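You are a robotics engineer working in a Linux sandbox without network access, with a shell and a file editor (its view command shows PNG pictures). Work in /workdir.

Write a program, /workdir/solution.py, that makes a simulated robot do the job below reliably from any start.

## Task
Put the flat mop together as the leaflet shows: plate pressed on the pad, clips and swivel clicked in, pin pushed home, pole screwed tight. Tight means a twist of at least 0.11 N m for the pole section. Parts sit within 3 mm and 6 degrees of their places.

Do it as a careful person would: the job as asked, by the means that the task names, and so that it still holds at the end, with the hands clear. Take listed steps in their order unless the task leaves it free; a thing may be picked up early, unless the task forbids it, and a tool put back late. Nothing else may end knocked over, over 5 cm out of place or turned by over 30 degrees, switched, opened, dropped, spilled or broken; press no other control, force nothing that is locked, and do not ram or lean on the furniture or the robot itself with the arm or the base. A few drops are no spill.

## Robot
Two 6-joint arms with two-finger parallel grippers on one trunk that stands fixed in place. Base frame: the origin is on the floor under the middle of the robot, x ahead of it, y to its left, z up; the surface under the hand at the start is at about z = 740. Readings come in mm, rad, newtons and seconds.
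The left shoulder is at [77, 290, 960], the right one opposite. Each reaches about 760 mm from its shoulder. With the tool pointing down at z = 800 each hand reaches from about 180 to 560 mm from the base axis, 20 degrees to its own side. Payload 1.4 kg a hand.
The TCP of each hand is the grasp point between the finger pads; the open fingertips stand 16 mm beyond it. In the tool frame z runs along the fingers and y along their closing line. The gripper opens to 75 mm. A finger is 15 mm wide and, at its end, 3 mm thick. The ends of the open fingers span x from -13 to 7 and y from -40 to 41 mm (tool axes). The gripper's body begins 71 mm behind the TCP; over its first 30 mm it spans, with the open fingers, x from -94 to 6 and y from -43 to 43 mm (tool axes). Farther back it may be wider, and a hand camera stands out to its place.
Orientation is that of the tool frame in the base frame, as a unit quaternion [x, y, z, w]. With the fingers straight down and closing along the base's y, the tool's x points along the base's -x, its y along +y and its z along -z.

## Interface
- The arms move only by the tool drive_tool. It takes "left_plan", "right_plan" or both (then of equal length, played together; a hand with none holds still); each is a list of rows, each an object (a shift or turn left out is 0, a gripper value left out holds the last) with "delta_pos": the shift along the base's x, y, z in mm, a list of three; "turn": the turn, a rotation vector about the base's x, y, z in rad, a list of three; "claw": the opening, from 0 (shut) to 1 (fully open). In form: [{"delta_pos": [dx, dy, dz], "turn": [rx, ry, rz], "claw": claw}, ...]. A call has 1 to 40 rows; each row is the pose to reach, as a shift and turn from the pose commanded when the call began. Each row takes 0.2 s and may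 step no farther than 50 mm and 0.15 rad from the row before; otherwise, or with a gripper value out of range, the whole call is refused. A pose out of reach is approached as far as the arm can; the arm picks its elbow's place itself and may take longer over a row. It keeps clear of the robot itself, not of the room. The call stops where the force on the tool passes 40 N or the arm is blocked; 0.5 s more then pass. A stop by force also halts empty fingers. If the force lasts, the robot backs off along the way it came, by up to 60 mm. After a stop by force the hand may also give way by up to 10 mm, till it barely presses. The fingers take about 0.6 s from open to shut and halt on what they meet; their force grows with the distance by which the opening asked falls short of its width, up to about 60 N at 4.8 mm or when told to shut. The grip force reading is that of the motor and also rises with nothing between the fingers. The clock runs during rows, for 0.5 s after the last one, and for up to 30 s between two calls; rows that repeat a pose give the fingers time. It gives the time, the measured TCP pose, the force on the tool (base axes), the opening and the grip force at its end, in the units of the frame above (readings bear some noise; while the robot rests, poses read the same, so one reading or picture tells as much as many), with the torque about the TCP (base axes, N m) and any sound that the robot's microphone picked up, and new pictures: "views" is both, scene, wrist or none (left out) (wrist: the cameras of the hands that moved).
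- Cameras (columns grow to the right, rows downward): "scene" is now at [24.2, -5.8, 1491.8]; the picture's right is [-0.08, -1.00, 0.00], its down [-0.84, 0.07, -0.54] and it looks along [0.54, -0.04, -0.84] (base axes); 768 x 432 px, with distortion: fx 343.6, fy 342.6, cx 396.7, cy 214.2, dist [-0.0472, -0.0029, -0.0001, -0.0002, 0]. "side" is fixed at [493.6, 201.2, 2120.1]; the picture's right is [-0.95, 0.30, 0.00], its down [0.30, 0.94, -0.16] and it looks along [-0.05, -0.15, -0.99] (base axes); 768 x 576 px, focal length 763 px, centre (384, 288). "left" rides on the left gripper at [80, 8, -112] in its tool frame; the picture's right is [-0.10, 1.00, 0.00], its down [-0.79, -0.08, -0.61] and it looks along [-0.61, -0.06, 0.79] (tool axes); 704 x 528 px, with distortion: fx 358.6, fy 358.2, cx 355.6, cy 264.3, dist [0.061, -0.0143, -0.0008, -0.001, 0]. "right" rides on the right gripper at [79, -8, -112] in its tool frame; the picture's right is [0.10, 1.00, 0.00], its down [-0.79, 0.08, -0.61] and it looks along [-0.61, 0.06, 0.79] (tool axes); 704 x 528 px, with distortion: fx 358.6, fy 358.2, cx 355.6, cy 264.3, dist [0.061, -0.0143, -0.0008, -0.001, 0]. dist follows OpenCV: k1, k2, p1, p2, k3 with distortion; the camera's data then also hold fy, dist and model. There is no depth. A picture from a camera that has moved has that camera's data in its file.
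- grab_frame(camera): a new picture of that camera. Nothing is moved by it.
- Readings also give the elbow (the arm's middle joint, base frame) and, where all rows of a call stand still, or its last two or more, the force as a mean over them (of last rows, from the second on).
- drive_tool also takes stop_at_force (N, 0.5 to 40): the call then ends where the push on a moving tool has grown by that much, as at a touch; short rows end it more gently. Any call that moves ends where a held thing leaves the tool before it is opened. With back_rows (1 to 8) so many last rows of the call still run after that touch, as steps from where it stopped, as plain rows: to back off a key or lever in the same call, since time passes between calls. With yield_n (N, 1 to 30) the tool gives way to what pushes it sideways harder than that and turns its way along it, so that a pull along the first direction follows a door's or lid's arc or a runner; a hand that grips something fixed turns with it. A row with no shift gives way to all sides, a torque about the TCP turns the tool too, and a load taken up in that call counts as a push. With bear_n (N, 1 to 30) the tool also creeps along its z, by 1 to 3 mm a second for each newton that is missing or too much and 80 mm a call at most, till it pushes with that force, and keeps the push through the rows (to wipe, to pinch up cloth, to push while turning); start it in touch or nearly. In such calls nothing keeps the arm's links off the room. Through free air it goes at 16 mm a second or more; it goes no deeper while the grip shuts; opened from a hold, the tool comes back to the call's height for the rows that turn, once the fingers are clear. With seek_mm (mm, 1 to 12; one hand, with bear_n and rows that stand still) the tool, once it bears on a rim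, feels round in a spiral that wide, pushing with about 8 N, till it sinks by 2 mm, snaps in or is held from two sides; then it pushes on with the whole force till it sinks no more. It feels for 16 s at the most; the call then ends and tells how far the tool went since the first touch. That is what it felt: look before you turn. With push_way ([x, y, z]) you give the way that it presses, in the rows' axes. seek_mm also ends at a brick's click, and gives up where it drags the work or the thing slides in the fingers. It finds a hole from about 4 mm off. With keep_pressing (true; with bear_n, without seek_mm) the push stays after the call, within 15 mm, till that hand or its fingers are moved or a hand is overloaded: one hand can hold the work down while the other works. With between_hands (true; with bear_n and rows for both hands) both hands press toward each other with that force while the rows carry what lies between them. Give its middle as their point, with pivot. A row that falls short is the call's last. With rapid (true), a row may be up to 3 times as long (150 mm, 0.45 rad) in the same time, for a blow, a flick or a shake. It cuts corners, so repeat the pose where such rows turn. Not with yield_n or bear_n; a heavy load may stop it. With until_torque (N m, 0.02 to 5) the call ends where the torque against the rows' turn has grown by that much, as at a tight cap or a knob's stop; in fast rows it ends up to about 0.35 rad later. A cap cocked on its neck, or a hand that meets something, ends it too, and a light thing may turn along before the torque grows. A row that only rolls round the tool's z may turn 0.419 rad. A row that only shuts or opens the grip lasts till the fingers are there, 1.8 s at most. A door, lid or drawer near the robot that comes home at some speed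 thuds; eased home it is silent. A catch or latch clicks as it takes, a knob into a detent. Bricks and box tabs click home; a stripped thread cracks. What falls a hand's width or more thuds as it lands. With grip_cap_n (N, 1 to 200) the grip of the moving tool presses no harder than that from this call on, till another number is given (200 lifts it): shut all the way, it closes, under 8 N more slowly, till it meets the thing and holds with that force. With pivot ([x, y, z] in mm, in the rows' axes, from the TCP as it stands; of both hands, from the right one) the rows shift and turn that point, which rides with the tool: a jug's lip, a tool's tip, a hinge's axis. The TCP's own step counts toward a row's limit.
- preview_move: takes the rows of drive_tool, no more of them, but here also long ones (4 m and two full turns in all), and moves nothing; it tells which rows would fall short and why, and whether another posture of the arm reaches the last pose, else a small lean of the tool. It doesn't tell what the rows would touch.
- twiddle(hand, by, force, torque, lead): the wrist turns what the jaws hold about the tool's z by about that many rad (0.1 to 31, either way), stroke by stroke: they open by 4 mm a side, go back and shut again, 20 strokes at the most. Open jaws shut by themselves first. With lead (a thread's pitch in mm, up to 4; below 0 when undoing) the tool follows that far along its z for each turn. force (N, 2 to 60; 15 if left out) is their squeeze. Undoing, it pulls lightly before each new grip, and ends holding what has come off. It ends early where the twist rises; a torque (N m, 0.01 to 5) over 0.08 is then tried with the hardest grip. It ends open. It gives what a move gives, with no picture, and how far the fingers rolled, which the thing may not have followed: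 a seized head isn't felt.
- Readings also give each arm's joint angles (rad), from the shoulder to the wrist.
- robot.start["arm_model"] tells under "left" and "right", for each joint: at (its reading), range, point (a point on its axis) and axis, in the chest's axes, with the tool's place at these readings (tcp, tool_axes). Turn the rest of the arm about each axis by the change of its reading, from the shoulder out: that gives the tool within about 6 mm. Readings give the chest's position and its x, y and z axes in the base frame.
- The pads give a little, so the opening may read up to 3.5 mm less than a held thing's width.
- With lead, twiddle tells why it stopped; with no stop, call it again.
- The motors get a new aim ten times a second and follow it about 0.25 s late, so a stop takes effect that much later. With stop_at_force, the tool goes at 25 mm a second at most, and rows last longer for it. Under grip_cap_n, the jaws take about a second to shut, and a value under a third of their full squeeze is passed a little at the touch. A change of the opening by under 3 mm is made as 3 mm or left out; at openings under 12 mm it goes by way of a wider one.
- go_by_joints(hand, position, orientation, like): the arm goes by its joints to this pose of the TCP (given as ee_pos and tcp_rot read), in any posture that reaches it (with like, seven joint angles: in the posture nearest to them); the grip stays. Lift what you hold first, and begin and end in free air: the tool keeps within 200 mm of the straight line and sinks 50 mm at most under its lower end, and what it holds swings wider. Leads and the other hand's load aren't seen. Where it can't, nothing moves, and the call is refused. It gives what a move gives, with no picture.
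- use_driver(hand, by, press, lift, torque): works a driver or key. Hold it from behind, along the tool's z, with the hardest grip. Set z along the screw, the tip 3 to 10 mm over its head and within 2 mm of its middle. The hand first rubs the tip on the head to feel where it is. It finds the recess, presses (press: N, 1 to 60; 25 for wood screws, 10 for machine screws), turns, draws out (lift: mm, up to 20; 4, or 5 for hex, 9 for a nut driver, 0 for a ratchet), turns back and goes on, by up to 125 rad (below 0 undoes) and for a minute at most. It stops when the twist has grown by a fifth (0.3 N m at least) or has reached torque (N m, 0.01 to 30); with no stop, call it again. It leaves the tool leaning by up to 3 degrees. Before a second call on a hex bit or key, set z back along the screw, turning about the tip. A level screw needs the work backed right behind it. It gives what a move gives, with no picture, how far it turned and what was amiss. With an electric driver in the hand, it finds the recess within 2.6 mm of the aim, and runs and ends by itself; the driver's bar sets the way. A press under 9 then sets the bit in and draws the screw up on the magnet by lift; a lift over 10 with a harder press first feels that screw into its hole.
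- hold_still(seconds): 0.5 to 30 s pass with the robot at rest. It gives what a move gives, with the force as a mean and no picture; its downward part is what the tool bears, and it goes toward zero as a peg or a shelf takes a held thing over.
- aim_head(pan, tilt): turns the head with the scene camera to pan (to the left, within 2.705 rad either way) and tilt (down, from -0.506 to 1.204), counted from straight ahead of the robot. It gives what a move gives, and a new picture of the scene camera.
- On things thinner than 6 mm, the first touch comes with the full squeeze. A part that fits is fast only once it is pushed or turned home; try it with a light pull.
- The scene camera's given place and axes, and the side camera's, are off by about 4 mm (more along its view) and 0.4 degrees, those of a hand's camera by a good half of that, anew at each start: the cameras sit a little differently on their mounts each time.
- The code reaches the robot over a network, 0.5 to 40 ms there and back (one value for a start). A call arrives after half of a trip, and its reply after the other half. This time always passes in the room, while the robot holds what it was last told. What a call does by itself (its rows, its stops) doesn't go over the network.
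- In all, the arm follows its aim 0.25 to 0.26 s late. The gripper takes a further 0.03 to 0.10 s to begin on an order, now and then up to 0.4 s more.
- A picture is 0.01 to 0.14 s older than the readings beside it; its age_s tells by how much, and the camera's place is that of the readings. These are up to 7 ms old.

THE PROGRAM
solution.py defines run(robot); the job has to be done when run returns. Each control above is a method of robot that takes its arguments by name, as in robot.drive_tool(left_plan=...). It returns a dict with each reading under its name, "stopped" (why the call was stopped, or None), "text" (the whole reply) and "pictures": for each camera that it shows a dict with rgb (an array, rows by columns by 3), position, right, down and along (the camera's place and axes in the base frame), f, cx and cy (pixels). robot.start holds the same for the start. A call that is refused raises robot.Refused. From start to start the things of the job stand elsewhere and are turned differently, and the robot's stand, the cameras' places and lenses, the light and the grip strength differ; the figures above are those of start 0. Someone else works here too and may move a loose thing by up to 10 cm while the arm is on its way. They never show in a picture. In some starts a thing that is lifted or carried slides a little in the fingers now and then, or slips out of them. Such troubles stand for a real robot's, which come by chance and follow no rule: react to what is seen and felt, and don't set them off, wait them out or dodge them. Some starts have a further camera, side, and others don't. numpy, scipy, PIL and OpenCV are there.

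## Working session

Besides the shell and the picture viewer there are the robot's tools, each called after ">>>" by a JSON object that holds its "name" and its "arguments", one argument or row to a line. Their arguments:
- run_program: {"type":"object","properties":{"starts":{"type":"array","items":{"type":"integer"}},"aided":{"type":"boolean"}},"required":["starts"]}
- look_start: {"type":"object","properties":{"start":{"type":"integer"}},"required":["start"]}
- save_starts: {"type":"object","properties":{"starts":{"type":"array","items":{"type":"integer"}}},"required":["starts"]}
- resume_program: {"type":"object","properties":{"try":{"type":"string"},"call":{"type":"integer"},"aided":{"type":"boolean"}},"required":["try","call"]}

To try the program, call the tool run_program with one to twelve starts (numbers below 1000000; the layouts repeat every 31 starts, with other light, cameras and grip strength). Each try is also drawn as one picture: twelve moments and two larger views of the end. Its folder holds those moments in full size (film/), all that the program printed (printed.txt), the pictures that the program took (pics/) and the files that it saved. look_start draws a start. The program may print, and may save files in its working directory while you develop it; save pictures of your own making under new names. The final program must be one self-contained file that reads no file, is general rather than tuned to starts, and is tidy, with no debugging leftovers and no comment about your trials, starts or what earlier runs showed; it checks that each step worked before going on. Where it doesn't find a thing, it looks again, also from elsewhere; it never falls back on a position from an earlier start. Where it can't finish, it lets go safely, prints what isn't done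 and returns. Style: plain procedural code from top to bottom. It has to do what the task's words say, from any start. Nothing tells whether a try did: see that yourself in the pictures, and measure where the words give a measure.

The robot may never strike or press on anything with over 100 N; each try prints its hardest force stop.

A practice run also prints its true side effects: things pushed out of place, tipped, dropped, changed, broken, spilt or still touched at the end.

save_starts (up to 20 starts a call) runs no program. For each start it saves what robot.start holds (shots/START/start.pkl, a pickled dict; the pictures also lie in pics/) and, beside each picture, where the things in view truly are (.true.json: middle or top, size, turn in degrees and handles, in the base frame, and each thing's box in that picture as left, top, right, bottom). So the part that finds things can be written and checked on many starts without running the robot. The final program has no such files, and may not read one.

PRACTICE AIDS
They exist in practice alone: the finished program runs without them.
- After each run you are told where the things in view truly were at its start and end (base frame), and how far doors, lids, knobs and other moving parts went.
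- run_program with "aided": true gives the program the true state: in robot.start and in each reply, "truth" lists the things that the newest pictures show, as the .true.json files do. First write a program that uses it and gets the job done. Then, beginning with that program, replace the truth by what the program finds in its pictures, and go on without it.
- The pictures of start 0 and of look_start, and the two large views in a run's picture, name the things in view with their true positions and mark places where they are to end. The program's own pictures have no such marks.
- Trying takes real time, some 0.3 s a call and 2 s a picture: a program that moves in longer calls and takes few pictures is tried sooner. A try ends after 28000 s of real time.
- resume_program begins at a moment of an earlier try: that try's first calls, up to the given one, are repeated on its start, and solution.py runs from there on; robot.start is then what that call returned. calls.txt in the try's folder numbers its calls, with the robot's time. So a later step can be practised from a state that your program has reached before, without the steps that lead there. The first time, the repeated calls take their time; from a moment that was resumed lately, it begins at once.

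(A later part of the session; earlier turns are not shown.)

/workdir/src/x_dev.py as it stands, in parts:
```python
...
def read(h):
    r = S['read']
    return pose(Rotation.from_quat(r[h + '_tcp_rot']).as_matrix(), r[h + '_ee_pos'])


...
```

View /workdir/v/a.png

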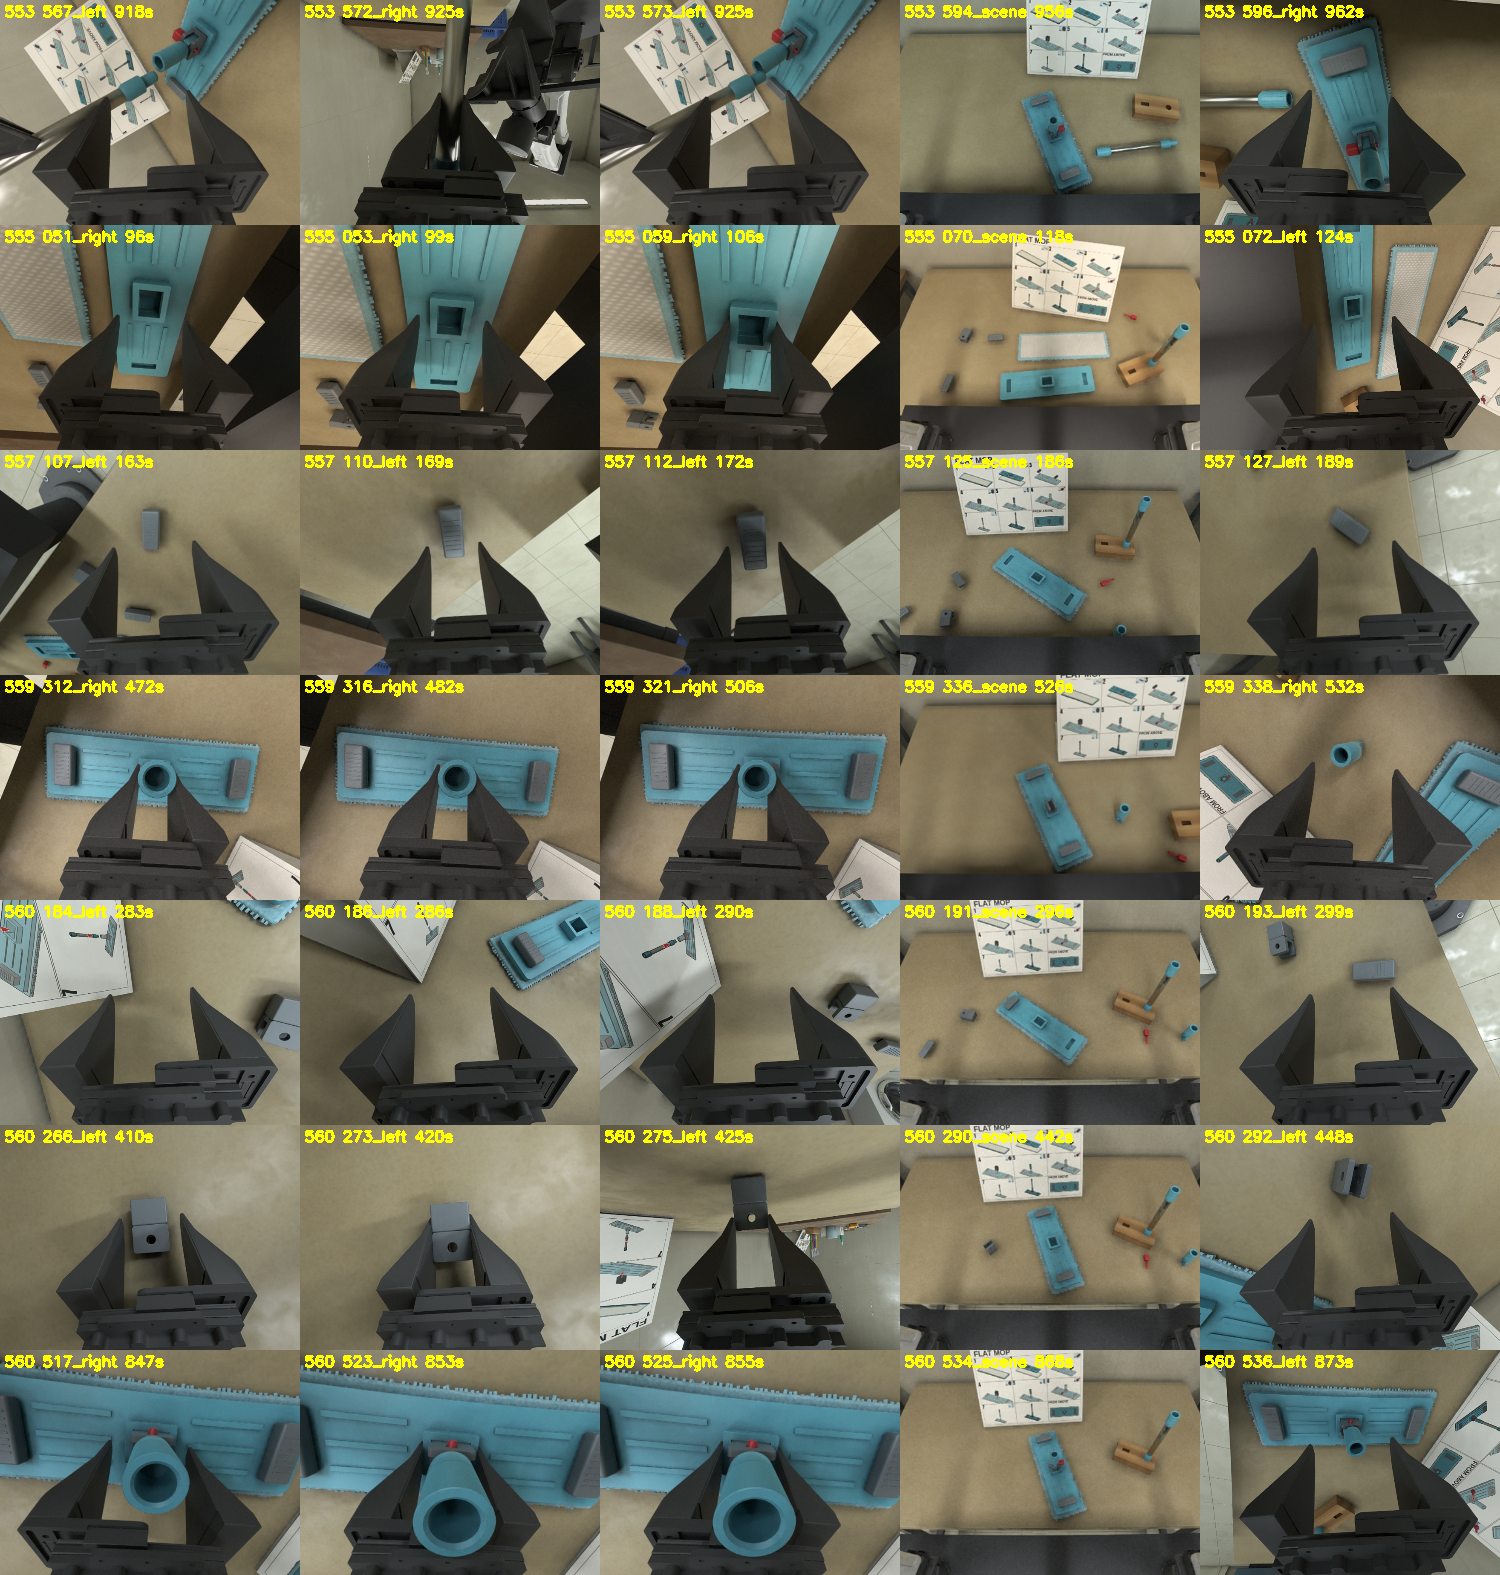

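View /workdir/v/b.png

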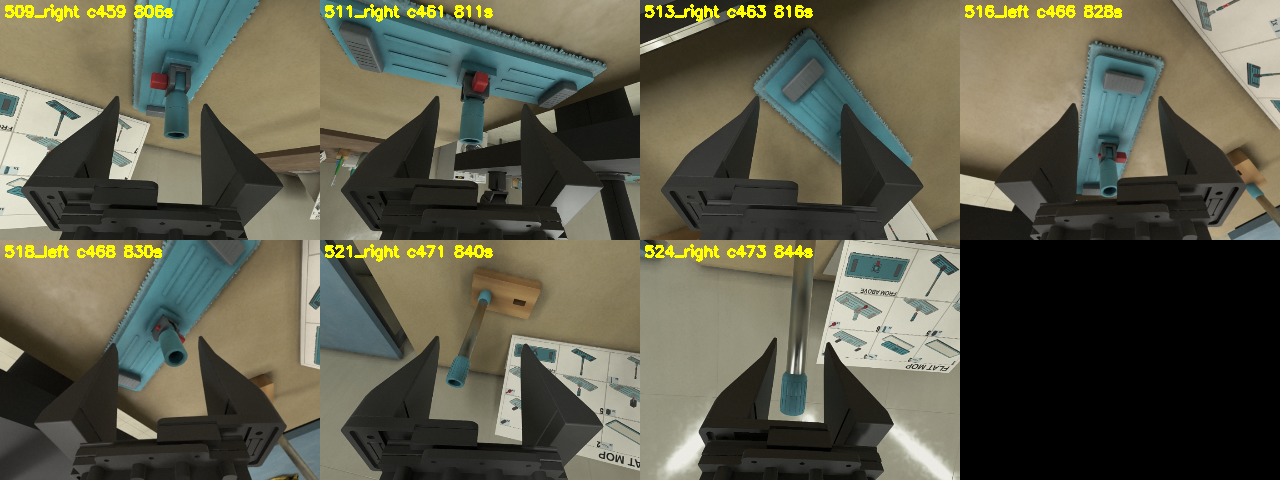

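```bash
cd /workdir && cmp solution.py final_v3.py && echo "same as final_v3.py" && wc -l solution.py && ls -l --time-style=full-iso solution.py final_v3.py && python3 -c "import ast;ast.parse(open('solution.py').read());print('parses')" && grep -nE "open\(|truth|imwrite|imread|pickle|np\.load|np\.save" solution.py | head; grep -nE "^(import|from) " solution.py; ls -d */ | head -30
```

```text
same as final_v3.py
2985 solution.py
-rw-r--r-- 1 agent agent 143525 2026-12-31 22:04:09.404452770 +0000 final_v3.py
-rw-r--r-- 1 agent agent 143525 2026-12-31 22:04:09.168575284 +0000 solution.py
parses
1:import itertools
2:import math
3:import re
5:import cv2
6:import numpy as np
7:from scipy.linalg import block_diag
8:from scipy.spatial import ConvexHull
9:from scipy.spatial.transform import Rotation
__pycache__/
pics/
runs/
shots/
src/
src_bak1/
src_bak2/
src_bak3/
src_bak4/
src_bak5/
src_bak6/
src_bak7/
src_bak8/
start0/
v/
```

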